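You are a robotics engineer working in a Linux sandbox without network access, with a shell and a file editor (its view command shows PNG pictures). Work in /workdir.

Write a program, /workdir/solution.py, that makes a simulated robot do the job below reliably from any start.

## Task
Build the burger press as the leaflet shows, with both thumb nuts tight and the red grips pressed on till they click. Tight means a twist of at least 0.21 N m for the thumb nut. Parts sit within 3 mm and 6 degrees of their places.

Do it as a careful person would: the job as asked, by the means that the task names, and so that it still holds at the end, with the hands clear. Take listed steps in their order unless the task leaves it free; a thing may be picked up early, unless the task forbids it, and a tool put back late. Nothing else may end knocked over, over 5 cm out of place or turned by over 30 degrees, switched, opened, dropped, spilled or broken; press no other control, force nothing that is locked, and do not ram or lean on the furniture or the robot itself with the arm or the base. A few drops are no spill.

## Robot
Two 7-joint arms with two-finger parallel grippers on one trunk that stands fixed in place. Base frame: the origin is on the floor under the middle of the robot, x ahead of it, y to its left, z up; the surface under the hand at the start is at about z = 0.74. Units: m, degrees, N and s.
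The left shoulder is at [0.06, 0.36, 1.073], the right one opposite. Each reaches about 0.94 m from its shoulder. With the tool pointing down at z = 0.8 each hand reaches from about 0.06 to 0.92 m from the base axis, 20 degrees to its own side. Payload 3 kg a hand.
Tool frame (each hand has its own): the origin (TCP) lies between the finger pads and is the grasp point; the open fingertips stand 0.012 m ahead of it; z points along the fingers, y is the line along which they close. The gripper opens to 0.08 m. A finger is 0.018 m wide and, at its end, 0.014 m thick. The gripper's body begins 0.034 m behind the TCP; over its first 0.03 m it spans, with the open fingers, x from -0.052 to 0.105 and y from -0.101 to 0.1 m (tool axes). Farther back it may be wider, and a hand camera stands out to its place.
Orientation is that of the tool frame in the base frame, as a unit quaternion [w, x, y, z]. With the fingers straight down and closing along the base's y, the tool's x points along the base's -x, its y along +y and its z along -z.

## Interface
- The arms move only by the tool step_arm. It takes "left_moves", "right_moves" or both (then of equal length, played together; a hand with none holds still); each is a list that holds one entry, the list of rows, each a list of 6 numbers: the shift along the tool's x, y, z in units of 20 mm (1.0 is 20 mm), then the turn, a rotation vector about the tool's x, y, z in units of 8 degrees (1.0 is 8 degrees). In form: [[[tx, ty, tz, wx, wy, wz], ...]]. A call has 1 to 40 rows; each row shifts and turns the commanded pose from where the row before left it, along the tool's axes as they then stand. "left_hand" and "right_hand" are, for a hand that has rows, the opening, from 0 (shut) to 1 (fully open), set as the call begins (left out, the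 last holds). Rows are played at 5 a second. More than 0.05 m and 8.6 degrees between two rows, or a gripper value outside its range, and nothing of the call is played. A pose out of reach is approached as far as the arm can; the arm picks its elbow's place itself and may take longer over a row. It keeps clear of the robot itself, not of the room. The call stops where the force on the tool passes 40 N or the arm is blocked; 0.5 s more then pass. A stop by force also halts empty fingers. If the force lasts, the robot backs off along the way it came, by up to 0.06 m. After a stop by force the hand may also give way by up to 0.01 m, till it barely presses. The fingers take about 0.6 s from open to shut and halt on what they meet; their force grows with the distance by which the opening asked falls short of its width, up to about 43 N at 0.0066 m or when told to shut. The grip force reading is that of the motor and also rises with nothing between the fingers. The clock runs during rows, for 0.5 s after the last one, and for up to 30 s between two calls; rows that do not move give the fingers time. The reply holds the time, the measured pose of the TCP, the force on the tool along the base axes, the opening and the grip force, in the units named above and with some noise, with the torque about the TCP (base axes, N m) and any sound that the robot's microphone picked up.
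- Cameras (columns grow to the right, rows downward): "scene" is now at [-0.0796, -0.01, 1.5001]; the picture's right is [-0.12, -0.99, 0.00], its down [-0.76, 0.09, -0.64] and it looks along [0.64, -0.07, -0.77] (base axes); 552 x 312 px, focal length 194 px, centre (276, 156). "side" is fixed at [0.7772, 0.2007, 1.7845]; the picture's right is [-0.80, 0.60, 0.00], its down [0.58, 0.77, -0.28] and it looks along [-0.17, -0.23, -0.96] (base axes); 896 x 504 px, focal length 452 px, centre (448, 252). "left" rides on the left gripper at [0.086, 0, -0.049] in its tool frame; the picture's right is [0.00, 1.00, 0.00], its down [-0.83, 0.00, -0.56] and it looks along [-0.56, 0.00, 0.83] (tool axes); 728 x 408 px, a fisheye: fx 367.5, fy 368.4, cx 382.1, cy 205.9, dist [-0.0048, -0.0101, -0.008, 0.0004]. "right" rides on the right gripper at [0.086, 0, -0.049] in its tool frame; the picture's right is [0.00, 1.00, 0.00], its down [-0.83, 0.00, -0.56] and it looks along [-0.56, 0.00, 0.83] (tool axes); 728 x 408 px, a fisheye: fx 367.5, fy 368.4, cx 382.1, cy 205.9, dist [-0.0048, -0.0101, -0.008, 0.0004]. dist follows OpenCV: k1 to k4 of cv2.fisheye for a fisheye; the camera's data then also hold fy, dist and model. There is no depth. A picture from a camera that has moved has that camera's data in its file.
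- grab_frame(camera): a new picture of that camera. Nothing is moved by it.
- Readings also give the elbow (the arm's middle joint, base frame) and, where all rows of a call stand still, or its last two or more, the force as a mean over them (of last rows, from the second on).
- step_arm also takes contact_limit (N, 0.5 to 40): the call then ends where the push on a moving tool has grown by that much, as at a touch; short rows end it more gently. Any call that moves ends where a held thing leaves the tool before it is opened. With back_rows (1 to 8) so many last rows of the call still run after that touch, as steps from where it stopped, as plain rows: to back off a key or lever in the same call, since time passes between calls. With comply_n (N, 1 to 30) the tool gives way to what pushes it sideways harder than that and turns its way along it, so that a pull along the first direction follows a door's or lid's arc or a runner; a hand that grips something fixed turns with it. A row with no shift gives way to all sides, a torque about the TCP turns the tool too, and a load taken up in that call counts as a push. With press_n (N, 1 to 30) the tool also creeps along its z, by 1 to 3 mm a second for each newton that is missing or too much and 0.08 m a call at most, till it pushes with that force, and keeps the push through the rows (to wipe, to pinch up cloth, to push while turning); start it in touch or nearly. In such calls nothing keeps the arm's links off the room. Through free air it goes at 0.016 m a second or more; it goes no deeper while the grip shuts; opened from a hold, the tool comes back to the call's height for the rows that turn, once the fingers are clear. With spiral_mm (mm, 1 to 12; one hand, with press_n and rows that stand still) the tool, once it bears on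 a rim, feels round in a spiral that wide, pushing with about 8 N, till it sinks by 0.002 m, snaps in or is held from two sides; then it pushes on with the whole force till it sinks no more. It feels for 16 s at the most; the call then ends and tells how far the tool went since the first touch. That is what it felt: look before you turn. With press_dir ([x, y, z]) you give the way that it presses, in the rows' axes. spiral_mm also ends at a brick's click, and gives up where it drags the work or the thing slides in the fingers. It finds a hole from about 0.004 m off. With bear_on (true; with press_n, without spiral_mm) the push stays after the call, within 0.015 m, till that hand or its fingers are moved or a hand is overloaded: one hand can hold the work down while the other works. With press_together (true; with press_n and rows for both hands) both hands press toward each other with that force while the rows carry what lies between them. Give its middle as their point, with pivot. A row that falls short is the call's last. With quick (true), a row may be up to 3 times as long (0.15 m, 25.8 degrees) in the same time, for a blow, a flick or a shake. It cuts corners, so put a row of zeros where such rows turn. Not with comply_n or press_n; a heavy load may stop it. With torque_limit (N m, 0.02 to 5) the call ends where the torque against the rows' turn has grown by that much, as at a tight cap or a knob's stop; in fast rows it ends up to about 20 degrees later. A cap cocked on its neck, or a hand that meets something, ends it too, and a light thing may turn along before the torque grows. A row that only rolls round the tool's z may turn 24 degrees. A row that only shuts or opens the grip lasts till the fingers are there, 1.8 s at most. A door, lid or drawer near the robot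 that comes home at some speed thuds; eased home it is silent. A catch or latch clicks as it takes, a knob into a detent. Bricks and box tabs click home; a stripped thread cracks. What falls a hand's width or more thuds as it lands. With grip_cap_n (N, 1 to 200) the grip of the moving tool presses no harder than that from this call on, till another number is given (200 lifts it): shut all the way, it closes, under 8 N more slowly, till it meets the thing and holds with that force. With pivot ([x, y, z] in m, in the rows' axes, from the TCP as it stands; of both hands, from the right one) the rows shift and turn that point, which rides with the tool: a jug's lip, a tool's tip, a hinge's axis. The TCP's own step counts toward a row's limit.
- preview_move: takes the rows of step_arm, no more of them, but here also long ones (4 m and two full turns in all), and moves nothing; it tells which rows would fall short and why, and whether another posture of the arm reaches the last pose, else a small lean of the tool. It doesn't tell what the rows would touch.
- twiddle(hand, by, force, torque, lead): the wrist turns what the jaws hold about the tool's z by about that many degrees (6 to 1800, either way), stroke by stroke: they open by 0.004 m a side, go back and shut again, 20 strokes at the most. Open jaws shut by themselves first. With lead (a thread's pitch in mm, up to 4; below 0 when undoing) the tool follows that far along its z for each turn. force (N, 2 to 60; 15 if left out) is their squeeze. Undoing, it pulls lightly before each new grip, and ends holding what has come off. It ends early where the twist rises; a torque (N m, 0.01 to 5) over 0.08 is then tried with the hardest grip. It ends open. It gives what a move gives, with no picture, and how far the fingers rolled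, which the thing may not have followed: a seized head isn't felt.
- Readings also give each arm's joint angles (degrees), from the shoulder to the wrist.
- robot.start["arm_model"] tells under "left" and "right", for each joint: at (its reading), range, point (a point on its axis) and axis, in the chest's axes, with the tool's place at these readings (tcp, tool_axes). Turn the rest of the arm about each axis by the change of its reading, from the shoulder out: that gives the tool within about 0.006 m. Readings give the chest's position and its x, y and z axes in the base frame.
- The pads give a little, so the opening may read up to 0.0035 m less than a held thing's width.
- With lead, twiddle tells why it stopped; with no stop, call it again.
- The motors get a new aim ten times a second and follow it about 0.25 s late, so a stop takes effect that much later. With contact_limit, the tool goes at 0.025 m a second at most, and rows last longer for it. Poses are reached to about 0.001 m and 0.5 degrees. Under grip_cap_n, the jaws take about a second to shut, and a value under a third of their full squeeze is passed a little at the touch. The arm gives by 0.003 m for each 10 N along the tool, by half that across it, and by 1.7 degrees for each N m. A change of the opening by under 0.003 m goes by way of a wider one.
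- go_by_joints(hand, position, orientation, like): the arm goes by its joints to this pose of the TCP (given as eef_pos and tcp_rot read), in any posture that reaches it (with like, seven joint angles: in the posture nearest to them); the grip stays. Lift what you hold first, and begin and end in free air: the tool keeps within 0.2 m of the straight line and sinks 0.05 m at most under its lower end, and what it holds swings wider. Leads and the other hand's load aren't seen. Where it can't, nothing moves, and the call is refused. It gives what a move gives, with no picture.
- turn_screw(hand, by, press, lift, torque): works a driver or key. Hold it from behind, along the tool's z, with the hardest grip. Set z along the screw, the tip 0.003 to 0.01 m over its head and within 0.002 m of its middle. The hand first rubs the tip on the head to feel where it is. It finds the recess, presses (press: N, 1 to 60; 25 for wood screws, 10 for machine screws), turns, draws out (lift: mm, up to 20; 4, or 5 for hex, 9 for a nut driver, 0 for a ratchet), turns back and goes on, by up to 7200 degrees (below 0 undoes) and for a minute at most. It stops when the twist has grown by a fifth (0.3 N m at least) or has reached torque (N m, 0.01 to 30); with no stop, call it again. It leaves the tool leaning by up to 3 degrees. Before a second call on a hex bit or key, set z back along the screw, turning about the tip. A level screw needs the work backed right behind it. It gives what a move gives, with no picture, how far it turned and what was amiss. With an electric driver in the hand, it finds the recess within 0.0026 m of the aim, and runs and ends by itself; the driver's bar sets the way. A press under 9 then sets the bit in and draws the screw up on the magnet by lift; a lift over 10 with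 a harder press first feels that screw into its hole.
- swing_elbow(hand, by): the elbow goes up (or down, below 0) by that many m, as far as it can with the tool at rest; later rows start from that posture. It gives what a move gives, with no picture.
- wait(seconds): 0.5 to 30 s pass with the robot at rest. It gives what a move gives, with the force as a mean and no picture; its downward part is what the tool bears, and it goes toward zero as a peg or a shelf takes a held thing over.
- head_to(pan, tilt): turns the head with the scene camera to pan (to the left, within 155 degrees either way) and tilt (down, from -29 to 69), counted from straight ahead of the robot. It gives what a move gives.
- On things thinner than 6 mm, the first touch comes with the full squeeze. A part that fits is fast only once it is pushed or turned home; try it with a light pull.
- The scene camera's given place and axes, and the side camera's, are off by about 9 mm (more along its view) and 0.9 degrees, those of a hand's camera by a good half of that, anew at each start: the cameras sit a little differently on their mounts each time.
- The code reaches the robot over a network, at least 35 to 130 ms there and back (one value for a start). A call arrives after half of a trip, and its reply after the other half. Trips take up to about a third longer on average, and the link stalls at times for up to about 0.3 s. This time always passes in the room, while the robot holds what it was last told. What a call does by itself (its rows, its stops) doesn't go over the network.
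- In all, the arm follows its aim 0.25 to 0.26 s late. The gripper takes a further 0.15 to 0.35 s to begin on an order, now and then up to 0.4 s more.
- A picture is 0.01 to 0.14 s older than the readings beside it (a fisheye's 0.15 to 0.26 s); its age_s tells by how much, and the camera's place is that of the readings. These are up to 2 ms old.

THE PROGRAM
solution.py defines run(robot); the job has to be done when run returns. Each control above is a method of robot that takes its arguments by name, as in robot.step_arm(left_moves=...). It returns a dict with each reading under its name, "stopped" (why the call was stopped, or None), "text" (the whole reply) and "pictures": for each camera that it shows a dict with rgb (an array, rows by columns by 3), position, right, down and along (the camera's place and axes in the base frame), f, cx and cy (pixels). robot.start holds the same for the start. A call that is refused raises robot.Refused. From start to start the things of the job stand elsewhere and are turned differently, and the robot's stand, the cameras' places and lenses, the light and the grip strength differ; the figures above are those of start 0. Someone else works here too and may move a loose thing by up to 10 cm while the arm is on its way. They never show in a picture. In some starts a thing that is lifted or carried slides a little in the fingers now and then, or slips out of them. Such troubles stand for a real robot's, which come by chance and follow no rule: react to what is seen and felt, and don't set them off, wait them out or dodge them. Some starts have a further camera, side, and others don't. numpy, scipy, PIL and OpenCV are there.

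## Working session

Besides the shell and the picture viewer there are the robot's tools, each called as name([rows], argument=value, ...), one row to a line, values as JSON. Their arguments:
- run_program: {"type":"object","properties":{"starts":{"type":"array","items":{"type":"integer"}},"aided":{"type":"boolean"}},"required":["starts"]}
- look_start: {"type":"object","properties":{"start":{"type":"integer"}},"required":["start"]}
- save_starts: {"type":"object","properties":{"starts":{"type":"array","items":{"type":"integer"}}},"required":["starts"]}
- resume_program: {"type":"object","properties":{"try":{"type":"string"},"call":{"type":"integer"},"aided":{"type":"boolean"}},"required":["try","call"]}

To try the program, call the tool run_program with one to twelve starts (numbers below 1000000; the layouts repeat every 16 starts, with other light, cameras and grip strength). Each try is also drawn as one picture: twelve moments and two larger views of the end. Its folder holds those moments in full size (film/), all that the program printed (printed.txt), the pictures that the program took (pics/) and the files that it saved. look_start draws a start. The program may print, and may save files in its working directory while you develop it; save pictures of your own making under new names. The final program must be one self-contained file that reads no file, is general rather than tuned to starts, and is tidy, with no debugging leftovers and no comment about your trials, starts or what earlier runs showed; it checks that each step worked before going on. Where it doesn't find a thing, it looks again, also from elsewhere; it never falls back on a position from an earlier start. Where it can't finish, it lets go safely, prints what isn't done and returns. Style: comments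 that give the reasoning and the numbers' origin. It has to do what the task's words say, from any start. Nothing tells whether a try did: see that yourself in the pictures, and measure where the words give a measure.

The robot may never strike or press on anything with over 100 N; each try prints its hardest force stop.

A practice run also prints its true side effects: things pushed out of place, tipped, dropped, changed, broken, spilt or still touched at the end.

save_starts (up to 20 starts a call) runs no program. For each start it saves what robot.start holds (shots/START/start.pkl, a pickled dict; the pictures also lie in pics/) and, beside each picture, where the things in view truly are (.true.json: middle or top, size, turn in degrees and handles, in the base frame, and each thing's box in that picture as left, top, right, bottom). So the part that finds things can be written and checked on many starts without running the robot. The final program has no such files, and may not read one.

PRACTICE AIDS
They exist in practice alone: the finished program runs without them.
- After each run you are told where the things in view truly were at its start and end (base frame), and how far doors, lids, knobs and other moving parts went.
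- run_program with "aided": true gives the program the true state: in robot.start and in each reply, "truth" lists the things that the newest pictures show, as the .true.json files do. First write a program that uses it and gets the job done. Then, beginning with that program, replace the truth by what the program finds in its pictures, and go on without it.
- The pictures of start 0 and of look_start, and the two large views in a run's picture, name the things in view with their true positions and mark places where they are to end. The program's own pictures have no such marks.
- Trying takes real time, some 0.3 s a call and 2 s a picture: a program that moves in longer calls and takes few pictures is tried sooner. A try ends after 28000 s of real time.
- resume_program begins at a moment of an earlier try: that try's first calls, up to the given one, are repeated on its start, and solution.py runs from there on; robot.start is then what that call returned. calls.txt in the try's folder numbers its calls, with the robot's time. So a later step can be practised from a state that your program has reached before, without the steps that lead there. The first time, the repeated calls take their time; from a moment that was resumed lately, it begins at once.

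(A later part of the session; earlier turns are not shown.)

```bash
cd /workdir; cat dev/hook.py dev/build.sh; cat src/e_find.py
```

```text
# ======== DEV HOOK
import pickle, time, os, sys, traceback
np.set_printoptions(suppress=True, linewidth=250, precision=4)
_LOG = open('log.txt', 'w'); _N = [0]; _V = [0]; _JOB = []
def log(*a): print(*a, file=_LOG, flush=True)
def r1(x, k=1000): return np.round(np.asarray(x) * k, 1).tolist()
class _Robot:
    def __init__(s, r): s.r = r; s.start = r.start; s.Refused = r.Refused; s.truth = r.start.get('truth')
    def __getattr__(s, name):
        def f(**a):
            _N[0] += 1
            if name == 'twiddle' and DEV.get('skip'): raise _Skip()
            L = getattr(s.r, name)(**a)
            s.truth = L.get('truth', s.truth)
            if name not in ('grab_frame', 'wait'):
                hs = [h for h in HANDS if h + '_moves' in a or a.get('hand') == h]; h = hs[0]
                extra = [l[:150] for l in L['text'].split('\n') if not l.startswith(('time_s', 'left_', 'right_', 'chest', 'head', 'stops so far', 'truth')) and 'joints allow' not in l]
                ex = ' | '.join(extra).replace('the force on the tool changed by as much as was asked; the commanded pose now lies on the row\'s line, as far along as t', 'TOUCH')
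                log(f' #{_N[0]} {L["time_s"]} {h[0]}', len(a[h + '_moves'][0]) if name == 'step_arm' else name, {k: (round(v, 2) if isinstance(v, float) else v) for k, v in a.items() if 'moves' not in k and k not in ('press_dir', 'hand')} or '',
                    L[h + '_eef_pos'], 'F', L[h + '_ft_force'], 'w', L[h + '_grip_width'], 'j', [round(x) for x in L[h + '_joint angles'][3:]], ex[:260])
            return L
        return f
class _Skip(Exception): pass
def _wrap(cls, name, fn):
    old = getattr(cls, name)
    setattr(cls, name, lambda s, *a, **k: fn(old, s, *a, **k))
def _truth(job, t):
    T = job.arms['left'].robot.truth
    if not T: return ''
    K = {'press base':'base','mould disc':'disc','mould ring':'ring','plunger':'plunger','bridge bar':'bar','spacer tube':'tube','palm grip':'grip'}
    c = [x for x in T if K.get(x['name']) == t.kind]
    if not c: return ''
    x = min(c, key=lambda x: np.linalg.norm(t.middle - x['centre'])); return f"ERR {r1(t.middle - x['centre'])} tilt {angle_between(t.axis, Z):.1f}/{x['tilt']}"
def _state(job):
    b = job.bench
    return dict(base=b.base.pose if b.base else None, built={tuple(s): t.pose for s, t in b.built.items()}, loose=[(t.kind, t.pose) for t in b.loose],
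                arms={h: (a.mount, a.wood, a.load.kind if a.load else None, a.hold) for h, a in job.arms.items()}, tight=[tuple(s) for s in job.tight], surveys=job.surveys)
def _look(old, s, **k):
    v = old(s, **k); _V[0] += 1; v.n = _V[0]
    d = {x: y for x, y in v.__dict__.items() if x not in ('rgb', 'usable', 'classes')}; d['png'] = cv2.imencode('.png', v.rgb)[1]
    pickle.dump((d, _state(_JOB[0]) if _JOB[0].bench else None, s.robot.truth), open(f'v{v.n:03d}.pkl', 'wb'))
    return v
_wrap(Arm, 'look', _look)
def _glide(old, s, goal, *a, **k):
    r = old(s, goal, *a, **k); log('    miss', r1(s.pose[:3, 3] - goal[:3, 3]), r1(turn_between(goal, s.pose), 1)); return r
_wrap(Arm, 'glide', _glide)
def _loose(old, s, part, views):
    m = part.middle
    try: old(s, part, views)
    finally: log(f'  LOOSE v{views[-1].n}', part.kind, 'moved', r1(part.middle - m), f'cred {credibility(part, views[-1:], neighbours(part, s.bench.things)):.2f}', _truth(s, part))
_wrap(Job, 'check_loose', _loose)
def _press(old, s, view, hiding=()):
    p = s.bench.base.pose
    try: old(s, view, hiding)
    finally: log(f'  PRESS v{view.n} moved', r1(s.bench.base.pose[:3, 3] - p[:3, 3]), r1(turn_between(p, s.bench.base.pose), 1), f'agr {agreement([s.bench.base], [view], [*s.bench.things, *hiding]):.2f}', _truth(s, s.bench.base))
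_wrap(Job, 'check_press', _press)
def _hold(old, s, arm, view):
    h = arm.hold; e = Thing(arm.load.kind, np.linalg.inv(h)); r = old(s, arm, view); n = Thing(e.kind, np.linalg.inv(arm.hold))
    log(f'  HOLD v{view.n}', e.kind, 'SLID' if r else '', 'foot by', r1(n.pose[:3, 3] - e.pose[:3, 3]), r1(turn_between(e.pose, n.pose), 1), f'agr {agreement([arm.load], [view]):.2f}', _truth(s, arm.load)); return r
_wrap(Job, 'check_hold', _hold)
def _aim(old, s, arm, seat, spin):
    g = old(s, arm, seat, spin); log('  AIM off seat', r1(g[:3, 3] - s.bench.seat_pose(seat, seat.let_go)[:3, 3])); return g
_wrap(Job, 'aim', _aim)
def _lower(old, s, arm, seat, goal):
    n = _N[0]; r = old(s, arm, seat, goal); log('  LOWER', seat.kind, r, 'calls', _N[0] - n, 'off', r1(arm.load.pose[:3, 3] - goal[:3, 3])); return r
_wrap(Job, 'lower', _lower)
def _mount(old, s, arm, seat, goal):
    t = arm.load
    try: old(s, arm, seat, goal)
    finally: log(f'  MOUNT v{_V[0]}', seat.kind, seat in s.bench.built, r1(t.pose[:3, 3] - s.bench.seat_pose(seat, seat.rest)[:3, 3]), f'agr {agreement([t], [_LASTV[0]], s.bench.press):.2f}', _truth(s, t))
_wrap(Job, 'mount', _mount)
_LASTV = [None]
def _look2(old, s, **k): _LASTV[0] = old(s, **k); return _LASTV[0]
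_wrap(Arm, 'look', _look2)
def _next(old, s, seats):
    pickle.dump((_state(_JOB[0]), s.table.__dict__), open(f'state{_N[0]:04d}.pkl', 'wb'))
    t0 = time.time(); part, seat, p = old(s, seats)
    log(f'PLAN call {_N[0]}', part.kind, r1(part.middle, 100), seat.along if seat else 'RELAY', p.hand, f'cost {p.cost:.1f} {time.time() - t0:.1f}s', '' if p.hand is None else
        f'tilt {angle_between(-(p.start @ p.hold)[:3, 2], Z):.0f} pitch {np.degrees(np.arctan2(-p.hold[0, 2], -p.hold[2, 2])):.0f} at {r1(p.hold[:3, 3])} open {p.opening:.3f} goal {r1(p.goal[:3, 3], 100)}')
    return part, seat, p
_wrap(Bench, 'plan_next', _next)
def _stock(old, s, views):
    t0 = time.time(); old(s, views); log(f'STOCK v{views[-1].n} missing', s.missing(), f'{time.time() - t0:.0f}s', ' '.join(f'{t.kind[:2]}{t.middle[0]*100:.0f},{t.middle[1]*100:.0f}' + (f'/{angle_between(t.axis, Z):.0f}' if t.axis[2] < .9999 else '') for t in s.things if t not in s.built.values()))
_wrap(Bench, 'take_stock', _stock)
def _tighten(old, s, seat):
    log(f'TIGHTEN call {_N[0]}'); pickle.dump((_state(s), s.bench.table.__dict__), open(f'state{_N[0]:04d}.pkl', 'wb'))
    if DEV.get('skip'): s.tight.add(seat)
    else: old(s, seat)
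_wrap(Job, 'tighten', _tighten)
_ti = Trouble.__init__
def _tinit(s, m): log('TROUBLE', m); _ti(s, m)
Trouble.__init__ = _tinit
def _init(old, s, robot): old(s, robot); _JOB.append(s)
_wrap(Job, '__init__', _init)
def _first(old, s):
    if not DEV.get('state'): return old(s)
    st, tb = pickle.load(open(DEV['state'], 'rb')); t = Table.__new__(Table); t.__dict__ = tb; b = s.bench = Bench(t); _N[0] = int(DEV['state'][-8:-4])
    seats = {(x.kind, x.along): x for step in STEPS for x in step}
    b.base = Thing('base', st['base']); b.built = {seats[k[:2]]: Thing(k[0], p) for k, p in st['built'].items()}; b.loose = [Thing(*x) for x in st['loose']]
    for h, a in s.arms.items(): a.mount, a.wood = st['arms'][h][:2]
    s.tight = {seats[k[:2]] for k in st['tight']}; s.surveys = st['surveys']
_wrap(Job, 'first_survey', _first)
class _Stop(Exception): pass
_TR = [0]
def _empty(old, s):
    _TR[0] += 1
    if _TR[0] > DEV.get('troubles', 99): raise _Stop()
    old(s)
_wrap(Job, 'empty_hands', _empty)
def _do(old, s, seats):
    if not s.left_to_do(seats): return True
    r = old(s, seats)
    if seats[0].kind == DEV.get('until'): raise _Stop()
    return r
_wrap(Job, 'do_step', _do)
_run = run
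def run(robot):
    try: _run(_Robot(robot))
    except _Stop: print('dev stop')
    except Exception: log(traceback.format_exc()); print(traceback.format_exc()[-400:])
    log('END')
#!/bin/bash
# build.sh            -> clean solution.py ;  build.sh "skip=1,troubles=3" -> with logging hook
cd /workdir; cat src/*.py > solution.py
if [ $# -gt 0 ]; then echo "DEV = dict($1)" >> solution.py; cat dev/hook.py >> solution.py; fi
python3 -m py_compile solution.py && wc -l solution.py; rm -rf __pycache__
# ---------------------------------------------------------------- finding the parts

KIT = {"base": 1, "bar": 1, "disc": 3, "grip": 3, "plunger": 3, "tube": 2, "nut": 2, "ring": 3}
# The rings mirror whatever is around them, so they have no colour and are told by their edges.
COLOUR = {"base": [PALE, DIM], "bar": [DARK], "disc": [GREEN], "grip": [RED], "plunger": [PALE, DIM],
          "tube": [PALE, DIM], "nut": [DIM, DARK]}
# The tilts at which a part can come to rest, apart from upright or astride the mat's edge.
FALLEN = {"disc": (90,), "grip": (73, 139), "plunger": (104,), "tube": (90,), "nut": (40, 90, 180), "ring": (90,)}
ENDS_ALIKE = ("ring", "tube", "bar")
CREDIBLE = 0.49                 # a true fit scores 0.52 to 0.8, a false one 0.47 at the most


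def colour_match(thing, views, others):
    """How well the thing's outline parts its own colour from what lies around it (0 to 1)."""
    scores = [np.zeros(4)]
    for view in views:
        contour = visible_contour([thing], view, others)
        contour = contour[np.abs(contour[:, 6:]).sum(1) > 0]
        if len(contour) > 5:
            across = unit(np.cross(contour[:, 3:6], contour[:, :3] - view.eye))
            out = across * np.sign((across * contour[:, 6:]).sum(1))[:, None]
            pixels = view.project(np.stack([contour[:, :3] - 0.0028 * out, contour[:, :3] + 0.004 * out]))
            inner, outer = np.isin(sample(view.classes, pixels, cv2.INTER_NEAREST), COLOUR[thing.kind])
            scores.append(inner & ~outer)
    return float(np.concatenate(scores).mean())


def credibility(thing, views, others):
    edges = agreement([thing], views, others)
    return np.sqrt(edges * colour_match(thing, views, others)) if thing.kind in COLOUR else edges


def best_views(point, views, count=7):
    showing = [v for v in views if v.sees(v.project(point[None]))[0]]
    return sorted(showing, key=lambda v: np.linalg.norm(v.eye - point))[:count]


def stencil(inside, around):
    """A filter that answers where the inside is filled and the ground around it is not."""
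    return (inside / inside.sum() - around / around.sum()).astype(np.float32)


def peaks(response, count):
    top = (response == ndimage.maximum_filter(response, 9)) & (response > 0.05)
    return [tuple(cell) for cell in np.argwhere(top)[np.argsort(-response[top])[:count]]]


def brightness(view, pixels):
    return tones(sample(view.rgb, pixels))[..., 2:]


def rim_light(view, pixels):
    """How much a pixel stands out as a thin line, as a ring's rim does."""
    grey = np.log(cv2.cvtColor(view.rgb, cv2.COLOR_RGB2GRAY).astype(np.float32) + 20)
    ridge = np.abs(grey - cv2.GaussianBlur(grey, (0, 0), 2))
    return sample(cv2.GaussianBlur(np.minimum(ridge / 0.1, 1), (0, 0), 1.5), pixels)[..., None]


# What gives a round part away from above: the height, what to measure there (None for the part's
# colour), and the inner and outer radius of the spot.  Standing parts first, then fallen ones.
SIGNS = {"disc": [(0.757, None, 0, 0.024), (0.77, None, 0, 0.008)],
         "grip": [(0.767, None, 0, 0.016)],
         "nut": [(0.762, None, 0, 0.013)],
         "plunger": [(0.758, None, 0, 0.024), (0.77, None, 0, 0.009)],
         "tube": [(0.82, brightness, 0.004, 0.01), (0.81, brightness, 0.004, 0.01), (0.755, None, 0, 0.009)],
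         "ring": [(0.79, rim_light, 0.025, 0.031), (0.78, rim_light, 0.025, 0.031), (0.77, rim_light, 0, 0.025)]}


def long_guesses(kind, views, table, allowed):
    """Groups of rough poses of the base or the bar, one group for each likely place."""
    shares = class_shares(views, grid_at(0.762))
    filled = shares[..., DARK] if kind == "bar" else 1 - shares[..., [WOOD, MAT]].sum(-1)
    offsets = np.dstack(np.mgrid[-56:57, -56:57]) * CELL
    angles, responses = np.arange(0, 180, 4), []
    for angle in angles:
        outside = (abs(offsets @ turn(Z, angle)[:2, :2]) - SHAPES[kind].block[:2]).max(-1)
        responses.append(cv2.filter2D(filled, -1, stencil(outside < 0, (outside > 0.003) & (outside < 0.018))))
    for cell in peaks(np.max(responses, 0) * allowed, 3):
        flat = turn(Z, angles[np.argmax([response[cell] for response in responses])])
        yield [table.rest(kind, np.r_[GRID[cell], 0], flat)]


def round_guesses(kind, views, table, allowed):
    """Groups of rough poses of a round part, one group for each likely place."""
    radius, tried = np.hypot(*np.mgrid[-16:17, -16:17]) * CELL, []
    for z, measure, inner, outer in SIGNS[kind]:
        if measure is None:
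            filled = class_shares(views, grid_at(z))[..., COLOUR[kind]].sum(-1)
        else:
            filled = overlay_views(views, grid_at(z), measure)[..., 0]
        spot = (radius >= inner) & (radius < outer)
        response = cv2.filter2D(filled, -1, stencil(spot, abs(radius - outer - 0.01) < 0.005))
        if inner:
            hollow = cv2.filter2D(filled, -1, stencil(spot, (radius < 0.8 * inner) & (radius > inner - 0.012)))
            response = np.minimum(response, hollow)
        else:
            response = cv2.GaussianBlur(response, (0, 0), 1.5)
        for cell in peaks(response * allowed, KIT[kind] + 3):
            point = np.r_[GRID[cell], 0]
            if all(np.linalg.norm(point - p) > 0.008 for p in tried):
                tried.append(point)
                yield resting_poses(kind, point, table)


def resting_poses(kind, point, table):
    """All the ways in which such a part might stand or lie at this point."""
    rotations = [np.eye(3)]
    if -0.005 < table.off_mat(point) < 0.03:
        local = to_local(table.mat, point)
        side = np.argmax(abs(local[:2]) - table.mat_half)
        rotations.append(turn(np.cross(Z, table.mat[:3, side] * np.sign(local[side])), 16))
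    for tilt in FALLEN[kind]:
        arc = 1 if tilt == 180 else 180 if kind in ENDS_ALIKE else 360
        rotations += [turn(heading(angle), tilt) for angle in np.arange(0, arc, arc // 8 + 1)]
    # What shows of a plunger is its foot, 0.04 m from its middle; of a tube, any piece of its length.
    shifts = {"plunger": (0.04,), "tube": (-0.018, 0, 0.018)}.get(kind, (0,))
    return [table.rest(kind, point + shift * rotation[:, 2], rotation) for rotation in rotations
            for shift in (shifts if rotation[2, 2] < 1 else shifts[:1])]


def overlap(a, b):
    """Whether two things would be in the same place."""
    if b.shape.block is not None:
        a, b = b, a
    if a.shape.block is not None:
        return bool((abs(to_local(a.pose, b.middle) - Z * 0.01) < a.shape.block + [0, 0, 0.004]).all())
    return np.linalg.norm((a.middle - b.middle)[:2]) < 0.65 * (a.shape.radius + b.shape.radius)


def rests(thing, table):
    """Whether a fitted thing touches the table or the mat, rather than floats or is sunk."""
    corners = to_world(thing.pose, thing.shape.corners)
    return TABLE_Z - 0.005 < corners[:, 2].min() and (corners[:, 2] - table.level(corners)).min() < 0.005


def settle(thing, views, others, table):
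    """Sets a thing exactly upright on the table or the mat, unless the views speak against that."""
    if thing.kind in ENDS_ALIKE and thing.axis[2] < 0:
        thing.pose = thing.pose @ pose_of(Z * thing.shape.height, turn(X, 180))
    foot, tilt, corners = thing.pose[:3, 3], angle_between(thing.axis, Z), thing.shape.corners
    low = to_world(thing.pose, corners[corners[:, 2] < 0.009])
    astride = table.off_mat(low).min() < 0.002 and table.off_mat(low).max() > -0.002
    if tilt < (20 if not astride else 0.6 if thing.shape.block is not None else 6):
        level = min((TABLE_Z, MAT_Z), key=lambda z: abs(z - foot[2])) if astride else table.level(foot)
        upright = Thing(thing.kind, pose_of([*thing.middle[:2], level], swing(thing.axis, Z) @ thing.pose[:3, :3]))
        fit([upright], views, others, (0.002, 0.001, 0.0005), SLIDING)
        if agreement([upright], views, others) > 0.85 * agreement([thing], views, others):
            thing.pose = upright.pose


def still_there(thing, views, known, table):
    """Whether the views show a thing about where it was; it is fitted to them."""
    close, others = best_views(thing.middle, views), neighbours(thing, known)
    fit([thing], close, others)
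    settle(thing, close, others, table)
    return credibility(thing, close, others) > CREDIBLE


def find(kind, count, views, table, known):
    """Up to count parts of a kind that aren't among the known things, the most credible first."""
    allowed = (table.depth < 0.015) & ~footprints(known)
    scored = []
    for group in (round_guesses if kind in SIGNS else long_guesses)(kind, views, table, allowed):
        close, others = best_views(group[0].middle, views), neighbours(group[0], known)
        for thing in group:
            fit([thing], close[:4], reaches=(0.005,))
        group.sort(key=lambda thing: -credibility(thing, close[:4], ()))
        for thing in group[:3]:
            fit([thing], close, others)
            if rests(thing, table) and not any(overlap(thing, other) for other in known):
                scored.append((credibility(thing, close, others), thing, close, others))
    found = []
    for score, thing, close, others in sorted(scored, key=lambda entry: -entry[0]):
        if score > (CREDIBLE if kind in SIGNS else 0.35) and len(found) < count and not any(overlap(thing, other) for other in found):
            settle(thing, close, others, table)
            thing.score = score
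            found.append(thing)
    return found
```

run_program(starts=[33,39], aided=true)

```text
start 33: the program ran to its end; ended at 669 s after 399 calls; force stops 0; side effects: none; picture: runs/012_start33/film.png
truly, at the start (base frame, m): press base middle [0.588, -0.17, 0.815], turned -90.0 degrees; mould disc middle [0.563, 0.03, 0.755], turned -90.0 degrees; mould ring middle [0.467, 0.063, 0.76], turned 32.0 degrees; plunger middle [0.471, -0.341, 0.787], turned -154.0 degrees; mould disc middle [0.653, 0.033, 0.755], turned -90.0 degrees; mould ring middle [0.625, 0.201, 0.77], turned 118.0 degrees; plunger middle [0.479, -0.483, 0.791], turned -78.0 degrees; mould disc middle [0.515, 0.186, 0.755], turned -162.0 degrees; mould ring middle [0.752, 0.134, 0.77], turned -90.0 degrees; plunger middle [0.644, -0.406, 0.796], turned 159.0 degrees; bridge bar middle [0.768, -0.17, 0.756], turned -89.0 degrees; spacer tube middle [0.78, 0.21, 0.785], turned -162.0 degrees; spacer tube middle [0.725, 0.062, 0.785], turned -170.0 degrees; palm grip middle [0.403, -0.543, 0.757], turned 29.0 degrees; palm grip middle [0.66, -0.563, 0.766], turned 4.0 degrees; palm grip middle [0.768, -0.451, 0.766], turned -173.0 degrees
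truly, at the end (base frame, m): press base middle [0.587, -0.17, 0.815], turned -90.0 degrees; mould disc middle [0.588, -0.093, 0.774], turned -62.0 degrees; mould ring middle [0.586, -0.249, 0.789], turned -10.0 degrees; plunger middle [0.587, -0.171, 0.826], turned -128.0 degrees; mould disc middle [0.587, -0.248, 0.774], turned -123.0 degrees; mould ring middle [0.587, -0.171, 0.789], turned 86.0 degrees; plunger middle [0.587, -0.249, 0.826], turned 47.0 degrees; mould disc middle [0.587, -0.171, 0.774], turned -147.0 degrees; mould ring middle [0.587, -0.093, 0.789], turned -88.0 degrees; plunger middle [0.587, -0.093, 0.826], turned -157.0 degrees; bridge bar middle [0.768, -0.17, 0.756], turned -89.0 degrees; spacer tube middle [0.588, -0.046, 0.804], turned 176.0 degrees; spacer tube middle [0.587, -0.295, 0.804], turned 169.0 degrees; palm grip middle [0.403, -0.543, 0.757], turned 29.0 degrees; palm grip middle [0.66, -0.563, 0.766], turned 4.0 degrees; palm grip middle [0.768, -0.451, 0.766], turned -173.0 degrees
Looking the table over again: the ring isn't where it was.
Looking the table over again: the plunger won't go into its place.
Looking the table over again: the right hand met something on its way down.
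dev stop

start 39: the program ran to its end; ended at 804 s after 497 calls; force stops 0; side effects: none; picture: runs/012_start39/film.png
truly, at the start (base frame, m): press base middle [0.638, -0.12, 0.815], turned -90.0 degrees; mould disc middle [0.492, -0.039, 0.746], turned -91.0 degrees; mould ring middle [0.61, 0.245, 0.77], turned 25.0 degrees; plunger middle [0.575, -0.351, 0.796], turned 14.0 degrees; mould disc middle [0.703, 0.083, 0.755], turned -90.0 degrees; mould ring middle [0.714, 0.207, 0.77], turned -175.0 degrees; plunger middle [0.691, -0.354, 0.796], turned 27.0 degrees; mould disc middle [0.793, 0.086, 0.755], turned -90.0 degrees; mould ring middle [0.812, 0.247, 0.77], turned -176.0 degrees; plunger middle [0.876, -0.319, 0.792], turned -98.0 degrees; bridge bar middle [0.818, -0.12, 0.756], turned -89.0 degrees; spacer tube middle [0.867, -0.25, 0.775], turned 160.0 degrees; spacer tube middle [0.517, -0.196, 0.775], turned 98.0 degrees; palm grip middle [0.636, -0.452, 0.766], turned 44.0 degrees; palm grip middle [0.738, -0.486, 0.766], turned -176.0 degrees; palm grip middle [0.557, -0.482, 0.766], turned -94.0 degrees
truly, at the end (base frame, m): press base middle [0.637, -0.119, 0.815], turned -90.0 degrees; mould disc middle [0.638, -0.198, 0.774], turned -124.0 degrees; mould ring middle [0.637, -0.12, 0.789], turned 20.0 degrees; plunger middle [0.637, -0.12, 0.826], turned 46.0 degrees; mould disc middle [0.636, -0.041, 0.774], turned -54.0 degrees; mould ring middle [0.637, -0.198, 0.789], turned 174.0 degrees; plunger middle [0.638, -0.198, 0.826], turned 55.0 degrees; mould disc middle [0.637, -0.12, 0.774], turned -61.0 degrees; mould ring middle [0.636, -0.041, 0.789], turned 168.0 degrees; plunger middle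 [0.455, 0.18, 0.787], turned 36.0 degrees; bridge bar middle [0.818, -0.12, 0.756], turned -89.0 degrees; spacer tube middle [0.867, -0.25, 0.775], turned 160.0 degrees; spacer tube middle [0.517, -0.196, 0.775], turned 98.0 degrees; palm grip middle [0.636, -0.452, 0.766], turned 44.0 degrees; palm grip middle [0.738, -0.486, 0.766], turned -176.0 degrees; palm grip middle [0.557, -0.482, 0.766], turned -94.0 degrees
Looking the table over again: the plunger won't go into its place.
Looking the table over again: the plunger won't go into its place.
Looking the table over again: the plunger slipped out of the fingers.
dev stop
```

```bash
cd /workdir; grep -v -E '^ #|miss' runs/012_start33/log.txt | cut -c1-190
```

```text
PLAN call 22 disc [51.5, 18.6, 75.4] 0.0 right cost 3.5 4.4s tilt 1 pitch -0 at [0.0, 0.0, 16.5] open 0.072 goal [58.8, -17.0, 76.8]
  LOOSE v15 disc moved [1.0, 0.9, 0.0] cred 0.67 ERR [0.6, 0.9, -0.7] tilt 0.6/0
  LOOSE v16 disc moved [0.1, 0.2, 0.0] cred 0.63 ERR [0.7, 1.2, -0.7] tilt 0.6/0
  HOLD v17 disc SLID foot by [0.4, -0.1, -1.2] [-0.1, -1.1, -0.0] agr 0.60 ERR [0.1, 0.3, -0.5] tilt 1.0/1
  PRESS v17 moved [0.2, 0.5, 0.1] [0.0, 0.0, 0.0] agr 0.63 ERR [0.4, 0.5, -0.2] tilt 0.1/0
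  AIM off seat [0.0, 0.0, 0.0]
  LOWER disc True calls 4 off [0.5, 0.1, 1.1]
  PRESS v18 moved [-0.1, 0.4, 0.3] [-0.1, 0.0, 0.1] agr 0.70 ERR [0.2, 0.9, 0.1] tilt 0.0/0
  MOUNT v18 disc True [-0.1, -0.6, 0.0] agr 0.66 ERR [-1.0, 0.3, -0.2] tilt 0.0/0
PLAN call 44 disc [65.3, 3.3, 75.5] -0.078 right cost 3.5 3.1s tilt 0 pitch -0 at [0.0, 0.0, 16.5] open 0.072 goal [58.8, -24.7, 76.9]
  LOOSE v19 disc moved [0.1, 0.8, 0.0] cred 0.74 ERR [-0.0, 0.8, -0.5] tilt 0.2/0
  LOOSE v20 disc moved [-0.0, 0.2, 0.0] cred 0.62 ERR [-0.0, 0.9, -0.5] tilt 0.2/0
  HOLD v21 disc  foot by [-1.0, 0.2, -0.0] [-0.0, -0.0, -0.0] agr 0.52 ERR [0.8, 1.7, -0.7] tilt 0.1/0
  PRESS v21 moved [0.9, -0.2, -0.0] [0.1, 0.0, -0.4] agr 0.54 ERR [1.1, 0.7, 0.1] tilt 0.1/0
  AIM off seat [0.0, 0.0, 0.0]
  LOWER disc True calls 6 off [-0.9, 0.5, -0.4]
  PRESS v22 moved [-0.7, -0.6, -0.1] [0.1, 0.1, -0.3] agr 0.50 ERR [1.5, 0.3, -0.1] tilt 0.3/0
  MOUNT v22 disc True [-0.6, -0.4, 0.0] agr 0.63 ERR [0.0, -0.1, -0.2] tilt 0.3/0
PLAN call 68 disc [56.3, 3.0, 75.4] 0.078 left cost 3.5 1.3s tilt 1 pitch -0 at [0.0, 0.0, 16.5] open 0.072 goal [58.9, -9.2, 76.8]
  LOOSE v23 disc moved [0.5, 0.1, -0.0] cred 0.81 ERR [0.4, 0.0, -0.6] tilt 0.7/0
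  LOOSE v24 disc moved [0.1, -0.0, 0.0] cred 0.72 ERR [0.4, -0.0, -0.6] tilt 0.7/0
  HOLD v25 disc  foot by [-0.2, 0.3, -0.0] [-0.0, -0.0, -0.0] agr 0.59 ERR [0.9, -0.6, -0.6] tilt 0.2/1
  PRESS v25 moved [-0.1, -0.6, -0.1] [-0.0, -0.1, 0.3] agr 0.55 ERR [1.4, -0.3, -0.1] tilt 0.2/0
  AIM off seat [0.0, 0.0, 0.0]
  LOWER disc True calls 4 off [-0.1, 0.3, 0.9]
  PRESS v26 moved [-0.1, -0.0, 0.0] [-0.2, -0.1, -0.1] agr 0.60 ERR [1.1, -0.4, -0.1] tilt 0.1/0
  MOUNT v26 disc True [-0.5, 0.9, 0.0] agr 0.58 ERR [0.0, 0.5, -0.5] tilt 0.1/0
PLAN call 91 ring [46.7, 6.3, 75.9] -0.078 right cost 1.9 5.3s tilt 0 pitch -0 at [0.0, 0.0, 38.0] open 0.079 goal [58.8, -24.8, 76.8]
  LOOSE v27 ring moved [-0.1, 0.9, -0.0] cred 0.57 ERR [-0.1, 0.8, -0.7] tilt 0.3/0
  LOOSE v28 ring moved [-0.1, 0.1, -0.0] cred 0.61 ERR [-0.2, 0.9, -0.7] tilt 0.3/0
  HOLD v29 ring  foot by [-0.4, 0.2, 0.0] [-0.0, -0.0, 0.0] agr 0.64 ERR [0.7, 0.9, -1.1] tilt 0.5/0
  PRESS v29 moved [0.1, 0.5, -0.1] [-0.0, 0.0, -0.2] agr 0.55 ERR [1.2, 0.1, -0.2] tilt 0.1/0
  AIM off seat [-0.4, -0.1, 0.0]
  LOWER ring True calls 4 off [0.3, -0.3, -0.1]
  PRESS v30 moved [-0.1, 0.1, -0.2] [0.2, 0.2, 0.1] agr 0.50 ERR [1.3, 0.5, -0.4] tilt 0.3/0
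  MOUNT v30 ring True [-0.9, -1.1, 0.0] agr 0.59 ERR [-0.3, 0.3, -0.6] tilt 0.3/0
PLAN call 114 ring [62.5, 20.1, 77.0] 0.078 left cost 2.1 2.7s tilt 1 pitch -0 at [0.0, 0.0, 38.0] open 0.079 goal [58.9, -9.2, 76.8]
TROUBLE the ring isn't where it was
  LOOSE v31 ring moved [1.1, 2.5, -0.0] cred 0.04 ERR [70.1, 56.3, -0.4] tilt 0.7/0
PLAN call 145 ring [55.6, 14.7, 77.0] 0.0 right cost 2.0 2.8s tilt 0 pitch -0 at [0.0, 0.0, 38.0] open 0.079 goal [58.7, -17.0, 76.8]
  LOOSE v46 ring moved [0.0, 0.3, -0.0] cred 0.58 ERR [0.2, -0.0, -0.0] tilt 0.0/0
  LOOSE v47 ring moved [-0.1, 0.1, -0.0] cred 0.53 ERR [0.1, 0.1, -0.0] tilt 0.0/0
  HOLD v48 ring  foot by [-0.5, -0.1, 0.0] [0.0, -0.0, 0.0] agr 0.56 ERR [0.3, 0.9, 0.5] tilt 0.2/0
  PRESS v48 moved [0.1, 0.4, -0.0] [0.0, -0.0, 0.0] agr 0.52 ERR [0.5, -0.1, -0.1] tilt 0.1/0
  AIM off seat [0.4, 0.2, -0.0]
  LOWER ring True calls 4 off [-0.4, -0.0, 0.8]
  PRESS v49 moved [0.7, -0.1, 0.0] [-0.0, 0.2, -0.3] agr 0.43 ERR [1.2, 0.1, -0.1] tilt 0.3/0
  MOUNT v49 ring True [-0.8, -0.0, 0.0] agr 0.60 ERR [0.4, -0.1, -0.6] tilt 0.3/0
PLAN call 165 ring [75.2, 13.4, 77.0] 0.078 left cost 2.2 1.2s tilt 0 pitch -0 at [0.0, 0.0, 38.0] open 0.079 goal [58.9, -9.2, 76.8]
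  LOOSE v50 ring moved [0.0, 1.2, -0.0] cred 0.51 ERR [-0.0, 1.2, -0.0] tilt 0.0/0
  LOOSE v51 ring moved [0.2, -0.2, -0.0] cred 0.48 ERR [0.2, 1.0, -0.0] tilt 0.0/0
  HOLD v52 ring  foot by [-0.9, 0.5, -0.0] [0.0, 0.0, 0.0] agr 0.51 ERR [1.4, -0.4, 0.7] tilt 0.6/1
  PRESS v52 moved [0.5, -0.2, -0.0] [-0.0, -0.1, 0.4] agr 0.53 ERR [1.7, -0.3, -0.1] tilt 0.1/0
  AIM off seat [-0.8, 0.3, -0.0]
  LOWER ring True calls 4 off [0.5, -0.4, 1.0]
  PRESS v53 moved [-0.3, 0.2, 0.1] [-0.1, -0.0, -0.2] agr 0.56 ERR [1.2, -0.2, -0.1] tilt 0.1/0
  MOUNT v53 ring True [-0.4, -0.1, -0.0] agr 0.57 ERR [0.2, 0.7, -0.7] tilt 0.1/0
PLAN call 187 plunger [47.1, -34.1, 78.6] 0.0 right cost 1.8 3.3s tilt 0 pitch -0 at [0.0, 0.0, 83.0] open 0.032 goal [58.8, -17.0, 77.9]
  LOOSE v54 plunger moved [0.1, 0.5, 0.0] cred 0.60 ERR [-0.2, 0.0, -0.5] tilt 0.0/0
  LOOSE v55 plunger moved [-0.1, -0.0, 0.0] cred 0.54 ERR [-0.3, -0.0, -0.5] tilt 0.0/0
  HOLD v56 plunger  foot by [-0.3, 0.2, 0.0] [-0.0, 0.0, -0.0] agr 0.70 ERR [0.2, 0.2, -0.4] tilt 0.2/0
  PRESS v56 moved [-1.0, -0.3, -0.1] [0.0, -0.1, -0.0] agr 0.57 ERR [0.2, -0.5, -0.2] tilt 0.1/0
  AIM off seat [-0.3, -0.0, -0.0]
  LOWER plunger True calls 4 off [0.2, -0.3, 1.4]
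  PRESS v57 moved [0.1, 0.6, -0.1] [0.1, -0.0, 0.1] agr 0.55 ERR [0.4, 0.0, -0.3] tilt 0.0/0
  MOUNT v57 plunger True [0.0, 1.1, 0.0] agr 0.41 ERR [0.4, 2.2, -1.0] tilt 0.0/0
PLAN call 209 plunger [64.4, -40.6, 79.6] 0.078 right cost 1.9 2.2s tilt 0 pitch -0 at [0.0, 0.0, 70.0] open 0.032 goal [58.8, -9.2, 77.9]
  LOOSE v58 plunger moved [0.3, 0.1, 0.0] cred 0.61 ERR [0.5, 0.3, 0.5] tilt 0.0/0
  LOOSE v59 plunger moved [-0.1, 0.1, 0.0] cred 0.56 ERR [0.4, 0.4, 0.5] tilt 0.0/0
  HOLD v60 plunger  foot by [-0.4, 0.2, 0.0] [-0.0, 0.0, -0.0] agr 0.69 ERR [0.0, 0.8, -0.0] tilt 0.2/0
  PRESS v60 moved [-0.4, -0.2, -0.1] [0.0, 0.0, -0.1] agr 0.52 ERR [-0.0, -0.1, -0.3] tilt 0.0/0
  AIM off seat [-0.4, -0.3, -0.0]
  LOWER plunger True calls 8 off [-0.3, -0.2, 1.4]
  PRESS v61 moved [0.3, 0.3, -0.0] [-0.1, -0.0, 0.0] agr 0.58 ERR [0.2, 0.2, -0.4] tilt 0.1/0
  MOUNT v61 plunger True [-0.2, 0.9, 0.0] agr 0.52 ERR [0.4, 2.1, -1.0] tilt 0.1/0
PLAN call 233 plunger [47.9, -48.3, 79.2] -0.078 right cost 2.1 0.8s tilt 1 pitch 16 at [0.0, 0.0, 83.0] open 0.032 goal [58.7, -24.8, 77.8]
  LOOSE v62 plunger moved [-0.1, 0.3, -0.0] cred 0.66 ERR [-0.3, 0.1, 0.9] tilt 15.4/15
  LOOSE v63 plunger moved [-0.1, 0.0, 0.1] cred 0.60 ERR [-0.4, 0.1, 0.9] tilt 15.5/15
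  HOLD v64 plunger  foot by [-0.0, -0.1, -0.0] [-0.1, 0.0, -0.2] agr 0.61 ERR [-0.4, 0.5, 0.5] tilt 0.5/1
  PRESS v64 moved [0.2, 0.5, -0.0] [0.0, -0.2, 0.2] agr 0.62 ERR [0.4, 0.5, -0.4] tilt 0.2/0
  AIM off seat [-0.4, -1.3, -0.0]
  LOWER plunger False calls 9 off [0.8, 0.8, 2.0]
  HOLD v65 plunger  foot by [0.0, 0.3, 0.0] [0.1, -0.0, 0.2] agr 0.62 ERR [0.2, -0.3, 0.6] tilt 0.6/1
  PRESS v65 moved [-0.1, 1.1, -0.0] [0.1, -0.4, 0.1] agr 0.64 ERR [0.5, 1.2, -0.4] tilt 0.6/0
  AIM off seat [-1.1, -2.1, -0.0]
  LOWER plunger False calls 9 off [0.6, 1.0, 2.6]
  HOLD v66 plunger  foot by [0.0, -0.1, 0.0] [0.0, -0.0, 0.1] agr 0.61 ERR [0.2, 0.4, 0.8] tilt 0.5/0
  PRESS v66 moved [0.1, 0.3, -0.0] [-0.0, -0.2, -0.1] agr 0.65 ERR [0.5, 1.2, -0.5] tilt 0.8/0
  AIM off seat [-1.1, -2.1, -0.0]
  LOWER plunger False calls 9 off [1.0, 0.3, 2.9]
TROUBLE the plunger won't go into its place
  MOUNT v66 plunger False [-1.7, -3.7, 37.1] agr 0.21 ERR [-0.3, 0.1, 0.8] tilt 1.2/1
  HOLD v67 plunger  foot by [-0.1, 0.0, 0.0] [-0.0, 0.0, -0.1] agr 0.52 ERR [-0.1, 0.3, 0.3] tilt 0.3/0
  LOOSE v68 plunger moved [0.1, -0.5, 0.0] cred 0.55 ERR [0.1, 0.5, -0.5] tilt 0.0/0
PLAN call 319 plunger [42.1, -28.4, 78.6] -0.078 right cost 1.8 1.5s tilt 8 pitch 8 at [0.0, 0.0, 83.0] open 0.032 goal [58.7, -24.9, 77.8]
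  LOOSE v83 plunger moved [-0.1, 0.3, -0.0] cred 0.61 ERR [0.4, 0.3, -0.5] tilt 0.0/0
  LOOSE v84 plunger moved [0.1, 0.1, 0.0] cred 0.52 ERR [0.5, 0.4, -0.5] tilt 0.0/0
  HOLD v85 plunger  foot by [-1.2, 0.2, -0.0] [0.0, 0.0, 0.1] agr 0.68 ERR [-0.2, 0.5, -0.7] tilt 0.1/0
  PRESS v85 moved [0.3, 2.2, -0.0] [0.2, -0.1, 0.1] agr 0.52 ERR [0.8, 1.6, -0.7] tilt 0.2/0
  AIM off seat [-1.4, -2.3, -0.0]
  LOWER plunger True calls 9 off [0.6, 0.6, 1.4]
  PRESS v86 moved [-0.2, -1.0, -0.1] [-0.1, 0.1, -0.1] agr 0.55 ERR [0.5, 0.7, -0.8] tilt 0.1/0
  MOUNT v86 plunger True [-0.3, 0.6, 0.0] agr 0.40 ERR [-0.1, 2.3, -1.6] tilt 0.1/0
PLAN call 345 tube [78.0, 21.0, 78.5] 0.125 left cost 2.7 4.1s tilt 0 pitch -0 at [0.0, 0.0, 68.0] open 0.040 goal [58.8, -4.4, 78.4]
  LOOSE v87 tube moved [0.6, -0.0, -0.0] cred 0.67 ERR [0.4, 0.1, -0.0] tilt 0.0/0
  LOOSE v88 tube moved [0.2, 0.1, -0.0] cred 0.65 ERR [0.6, 0.3, -0.0] tilt 0.0/0
  HOLD v89 tube  foot by [0.1, 0.1, 0.0] [-0.0, -0.0, 0.0] agr 0.54 ERR [0.1, -0.5, -0.8] tilt 0.2/0
  PRESS v89 moved [0.1, -2.6, -0.1] [0.2, 0.0, -0.2] agr 0.55 ERR [0.7, -1.9, -0.8] tilt 0.2/0
  AIM off seat [0.0, 0.0, 0.0]
  LOWER tube True calls 7 off [0.3, 1.0, 1.1]
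  PRESS v90 moved [0.5, -0.2, 0.0] [0.1, 0.1, 0.1] agr 0.55 ERR [1.3, -2.0, -0.8] tilt 0.3/0
  MOUNT v90 tube True [-0.3, 1.0, 0.0] agr 0.50 ERR [0.8, -0.1, -1.4] tilt 0.3/0
PLAN call 371 tube [72.5, 6.2, 78.5] -0.125 right cost 2.7 1.6s tilt 8 pitch -8 at [0.0, 0.0, 68.0] open 0.040 goal [58.7, -29.7, 78.4]
  LOOSE v91 tube moved [0.0, 0.1, -0.0] cred 0.67 ERR [-0.1, 0.2, -0.0] tilt 0.0/0
  LOOSE v92 tube moved [0.2, 0.2, -0.0] cred 0.58 ERR [0.1, 0.4, -0.0] tilt 0.0/0
  HOLD v93 tube  foot by [0.2, -0.0, -0.0] [-0.0, -0.0, 0.2] agr 0.68 ERR [1.0, 0.3, -0.0] tilt 0.3/0
  PRESS v93 moved [0.4, 1.8, -0.0] [-0.1, 0.1, -0.2] agr 0.45 ERR [1.5, -0.1, -0.8] tilt 0.2/0
  AIM off seat [0.0, 0.0, 0.0]
  LOWER tube True calls 4 off [0.5, 0.4, -0.4]
  PRESS v94 moved [0.7, 1.7, -0.1] [0.0, -0.0, 0.3] agr 0.48 ERR [2.3, 1.6, -0.9] tilt 0.2/0
  MOUNT v94 tube True [-1.3, -1.2, 0.0] agr 0.48 ERR [0.4, 0.3, -1.1] tilt 0.2/0
PLAN call 393 bar [76.8, -17.0, 75.6] 0.0 right cost 3.3 0.2s tilt 0 pitch -0 at [-15.0, 0.0, 13.7] open 0.050 goal [58.9, -16.8, 83.8]
  LOOSE v95 bar moved [-0.2, 1.0, 0.0] cred 0.78 ERR [-0.0, 1.0, -0.0] tilt 0.0/0
TROUBLE the right hand met something on its way down
END
```

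```bash
cd /workdir; tail -14 runs/012_start33/log.txt | cut -c1-220; echo; grep -v -E '^ #|miss' runs/012_start39/log.txt | grep -E 'PLAN|LOWER|TROUBLE|PRESS' | cut -c1-150 | tail -42
```

```text
 #390 654.5 r 2 {'right_hand': 0.35} [0.5881, -0.2944, 0.8523] F [-0.2, -0.3, 0.2] w 0.0283 j [132, 52, 32, -70] 
 #391 656.1 r 5  [0.5834, -0.2987, 0.896] F [0.8, 0.1, 0.4] w 0.0283 j [134, 42, 34, -64] 
  PRESS v94 moved [0.7, 1.7, -0.1] [0.0, -0.0, 0.3] agr 0.48 ERR [2.3, 1.6, -0.9] tilt 0.2/0
  MOUNT v94 tube True [-1.3, -1.2, 0.0] agr 0.48 ERR [0.4, 0.3, -1.1] tilt 0.2/0
PLAN call 393 bar [76.8, -17.0, 75.6] 0.0 right cost 3.3 0.2s tilt 0 pitch -0 at [-15.0, 0.0, 13.7] open 0.050 goal [58.9, -16.8, 83.8]
 #394 658.2 r 1  [0.5835, -0.2988, 0.9086] F [0.3, 0.7, -0.3] w 0.0283 j [134, 39, 35, -62] 
 #395 660.5 r 8 {'right_hand': 0.62} [0.7688, -0.183, 0.9092] F [0.2, 0.7, -0.1] w 0.0502 j [78, 36, 64, -95] 
 #396 665.1 r 20 {'contact_limit': 6} [0.7694, -0.1876, 0.8134] F [0.0, 0.1, 0.0] w 0.0502 j [78, 44, 58, -98] 
    miss [1.0, -2.6, -0.3] [0.2, 0.0, 0.2]
  LOOSE v95 bar moved [-0.2, 1.0, 0.0] cred 0.78 ERR [-0.0, 1.0, -0.0] tilt 0.0/0
 #399 668.9 r 10 {'contact_limit': 6} [0.7678, -0.1833, 0.7714] F [1.1, 0.3, 0.5] w 0.0502 j [76, 48, 56, -99] stopped in row 10 (right hand): the force on the tool changed by as much as was asked; the commanded pose now
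    miss [-0.4, 0.7, 7.7] [0.2, -0.0, 0.1]
TROUBLE the right hand met something on its way down
END

PLAN call 133 disc [79.3, 8.6, 75.5] 0.0 left cost 4.3 0.9s tilt 8 pitch -8 at [0.0, 0.0, 16.5] open 0.072 goal [63.8, -11.9, 76.9]
  PRESS v67 moved [-0.4, -0.3, -0.1] [0.1, -0.1, -0.1] agr 0.64 ERR [0.5, -0.9, -0.1] tilt 0.2/0
  LOWER disc True calls 4 off [0.0, 0.0, 0.6]
  PRESS v68 moved [0.2, -0.5, 0.1] [-0.0, 0.1, 0.1] agr 0.61 ERR [0.7, -1.2, -0.0] tilt 0.1/0
PLAN call 154 ring [61.0, 24.5, 77.0] 0.0 left cost 2.1 3.2s tilt 0 pitch -0 at [0.0, 0.0, 38.0] open 0.079 goal [63.8, -12.0, 76.8]
  PRESS v71 moved [-0.1, 0.9, -0.1] [0.0, 0.0, 0.4] agr 0.53 ERR [0.6, -0.3, -0.1] tilt 0.1/0
  LOWER ring True calls 4 off [0.5, -0.5, 0.5]
  PRESS v72 moved [0.3, -0.6, 0.0] [-0.0, -0.0, -0.4] agr 0.62 ERR [0.9, -0.9, -0.1] tilt 0.1/0
PLAN call 175 ring [81.2, 24.7, 77.0] 0.078 left cost 2.3 2.4s tilt 0 pitch -0 at [0.0, 0.0, 38.0] open 0.079 goal [63.7, -4.2, 76.8]
  PRESS v75 moved [0.1, 0.3, -0.0] [-0.0, 0.0, 0.3] agr 0.54 ERR [1.1, -0.6, -0.1] tilt 0.1/0
  LOWER ring True calls 4 off [0.4, -0.3, 0.6]
  PRESS v76 moved [-0.2, 0.1, 0.1] [-0.1, -0.0, -0.2] agr 0.65 ERR [0.8, -0.5, -0.1] tilt 0.0/0
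PLAN call 197 ring [71.4, 20.7, 77.0] -0.078 left cost 2.6 0.8s tilt 8 pitch -8 at [0.0, 0.0, 38.0] open 0.079 goal [63.8, -19.8, 76.8]
  PRESS v79 moved [-0.7, -0.2, -0.0] [0.1, -0.0, 0.1] agr 0.62 ERR [0.1, -0.7, -0.1] tilt 0.1/0
  LOWER ring True calls 4 off [0.1, 0.3, 0.3]
  PRESS v80 moved [0.7, -0.1, -0.1] [-0.0, -0.1, -0.0] agr 0.52 ERR [0.8, -0.9, -0.2] tilt 0.1/0
PLAN call 219 plunger [57.5, -35.1, 79.6] 0.0 right cost 1.9 3.8s tilt 0 pitch -0 at [0.0, 0.0, 83.0] open 0.032 goal [63.8, -12.0, 77.9]
  PRESS v83 moved [-0.9, -0.2, -0.1] [0.0, 0.0, -0.4] agr 0.49 ERR [-0.0, -1.1, -0.3] tilt 0.1/0
  LOWER plunger True calls 8 off [1.0, -0.6, 1.5]
  PRESS v84 moved [-0.0, 1.4, -0.3] [0.0, 0.1, 0.3] agr 0.59 ERR [-0.0, 0.4, -0.6] tilt 0.1/0
PLAN call 246 plunger [69.1, -35.4, 79.6] -0.078 right cost 2.0 2.5s tilt 0 pitch -0 at [0.0, 0.0, 70.0] open 0.032 goal [63.7, -19.7, 77.8]
  PRESS v87 moved [0.2, -0.3, -0.2] [-0.1, -0.0, 0.0] agr 0.58 ERR [0.1, 0.1, -0.7] tilt 0.0/0
  LOWER plunger True calls 8 off [1.2, -0.1, 1.4]
  PRESS v88 moved [-0.1, 2.2, -0.1] [0.1, -0.0, 0.0] agr 0.53 ERR [0.1, 2.2, -0.8] tilt 0.1/0
PLAN call 271 plunger [87.6, -31.9, 79.2] 0.078 right cost 4.1 0.5s tilt 15 pitch -32 at [0.0, 0.0, 70.0] open 0.032 goal [63.6, -3.9, 77.8]
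  PRESS v91 moved [0.3, -2.8, -0.0] [-0.1, 0.0, 0.0] agr 0.81 ERR [0.3, -0.6, -0.8] tilt 0.0/0
  LOWER plunger False calls 9 off [1.5, 0.2, 2.4]
  PRESS v92 moved [-0.2, 0.3, -0.0] [-0.1, 0.0, -0.0] agr 0.81 ERR [0.0, -0.3, -0.8] tilt 0.0/0
  LOWER plunger False calls 9 off [2.2, 0.3, 2.6]
  PRESS v93 moved [-0.0, 0.1, -0.0] [-0.0, 0.0, -0.0] agr 0.80 ERR [-0.0, -0.2, -0.8] tilt 0.1/0
  LOWER plunger False calls 9 off [1.2, -0.2, 2.6]
TROUBLE the plunger won't go into its place
PLAN call 402 plunger [48.0, 17.8, 78.6] 0.078 left cost 1.9 1.5s tilt 0 pitch -0 at [0.0, 0.0, 83.0] open 0.032 goal [63.7, -4.1, 77.9]
  PRESS v140 moved [-0.5, -1.1, -0.1] [-0.1, 0.2, -0.3] agr 0.53 ERR [-0.3, -1.4, -0.3] tilt 0.2/0
  LOWER plunger False calls 9 off [0.6, -0.3, 1.5]
  PRESS v141 moved [0.0, -0.5, -0.1] [-0.0, 0.1, 0.1] agr 0.52 ERR [-0.3, -1.7, -0.5] tilt 0.3/0
  LOWER plunger False calls 9 off [1.1, -2.2, 1.9]
  PRESS v142 moved [-0.0, -0.0, -0.1] [-0.0, 0.1, -0.0] agr 0.53 ERR [-0.4, -1.6, -0.6] tilt 0.5/0
  LOWER plunger False calls 9 off [2.3, -0.7, 2.1]
TROUBLE the plunger won't go into its place
PLAN call 488 plunger [48.0, 18.0, 78.6] 0.078 left cost 1.9 1.7s tilt 0 pitch -0 at [0.0, 0.0, 83.0] open 0.032 goal [63.7, -4.2, 77.9]
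TROUBLE the plunger slipped out of the fingers
```

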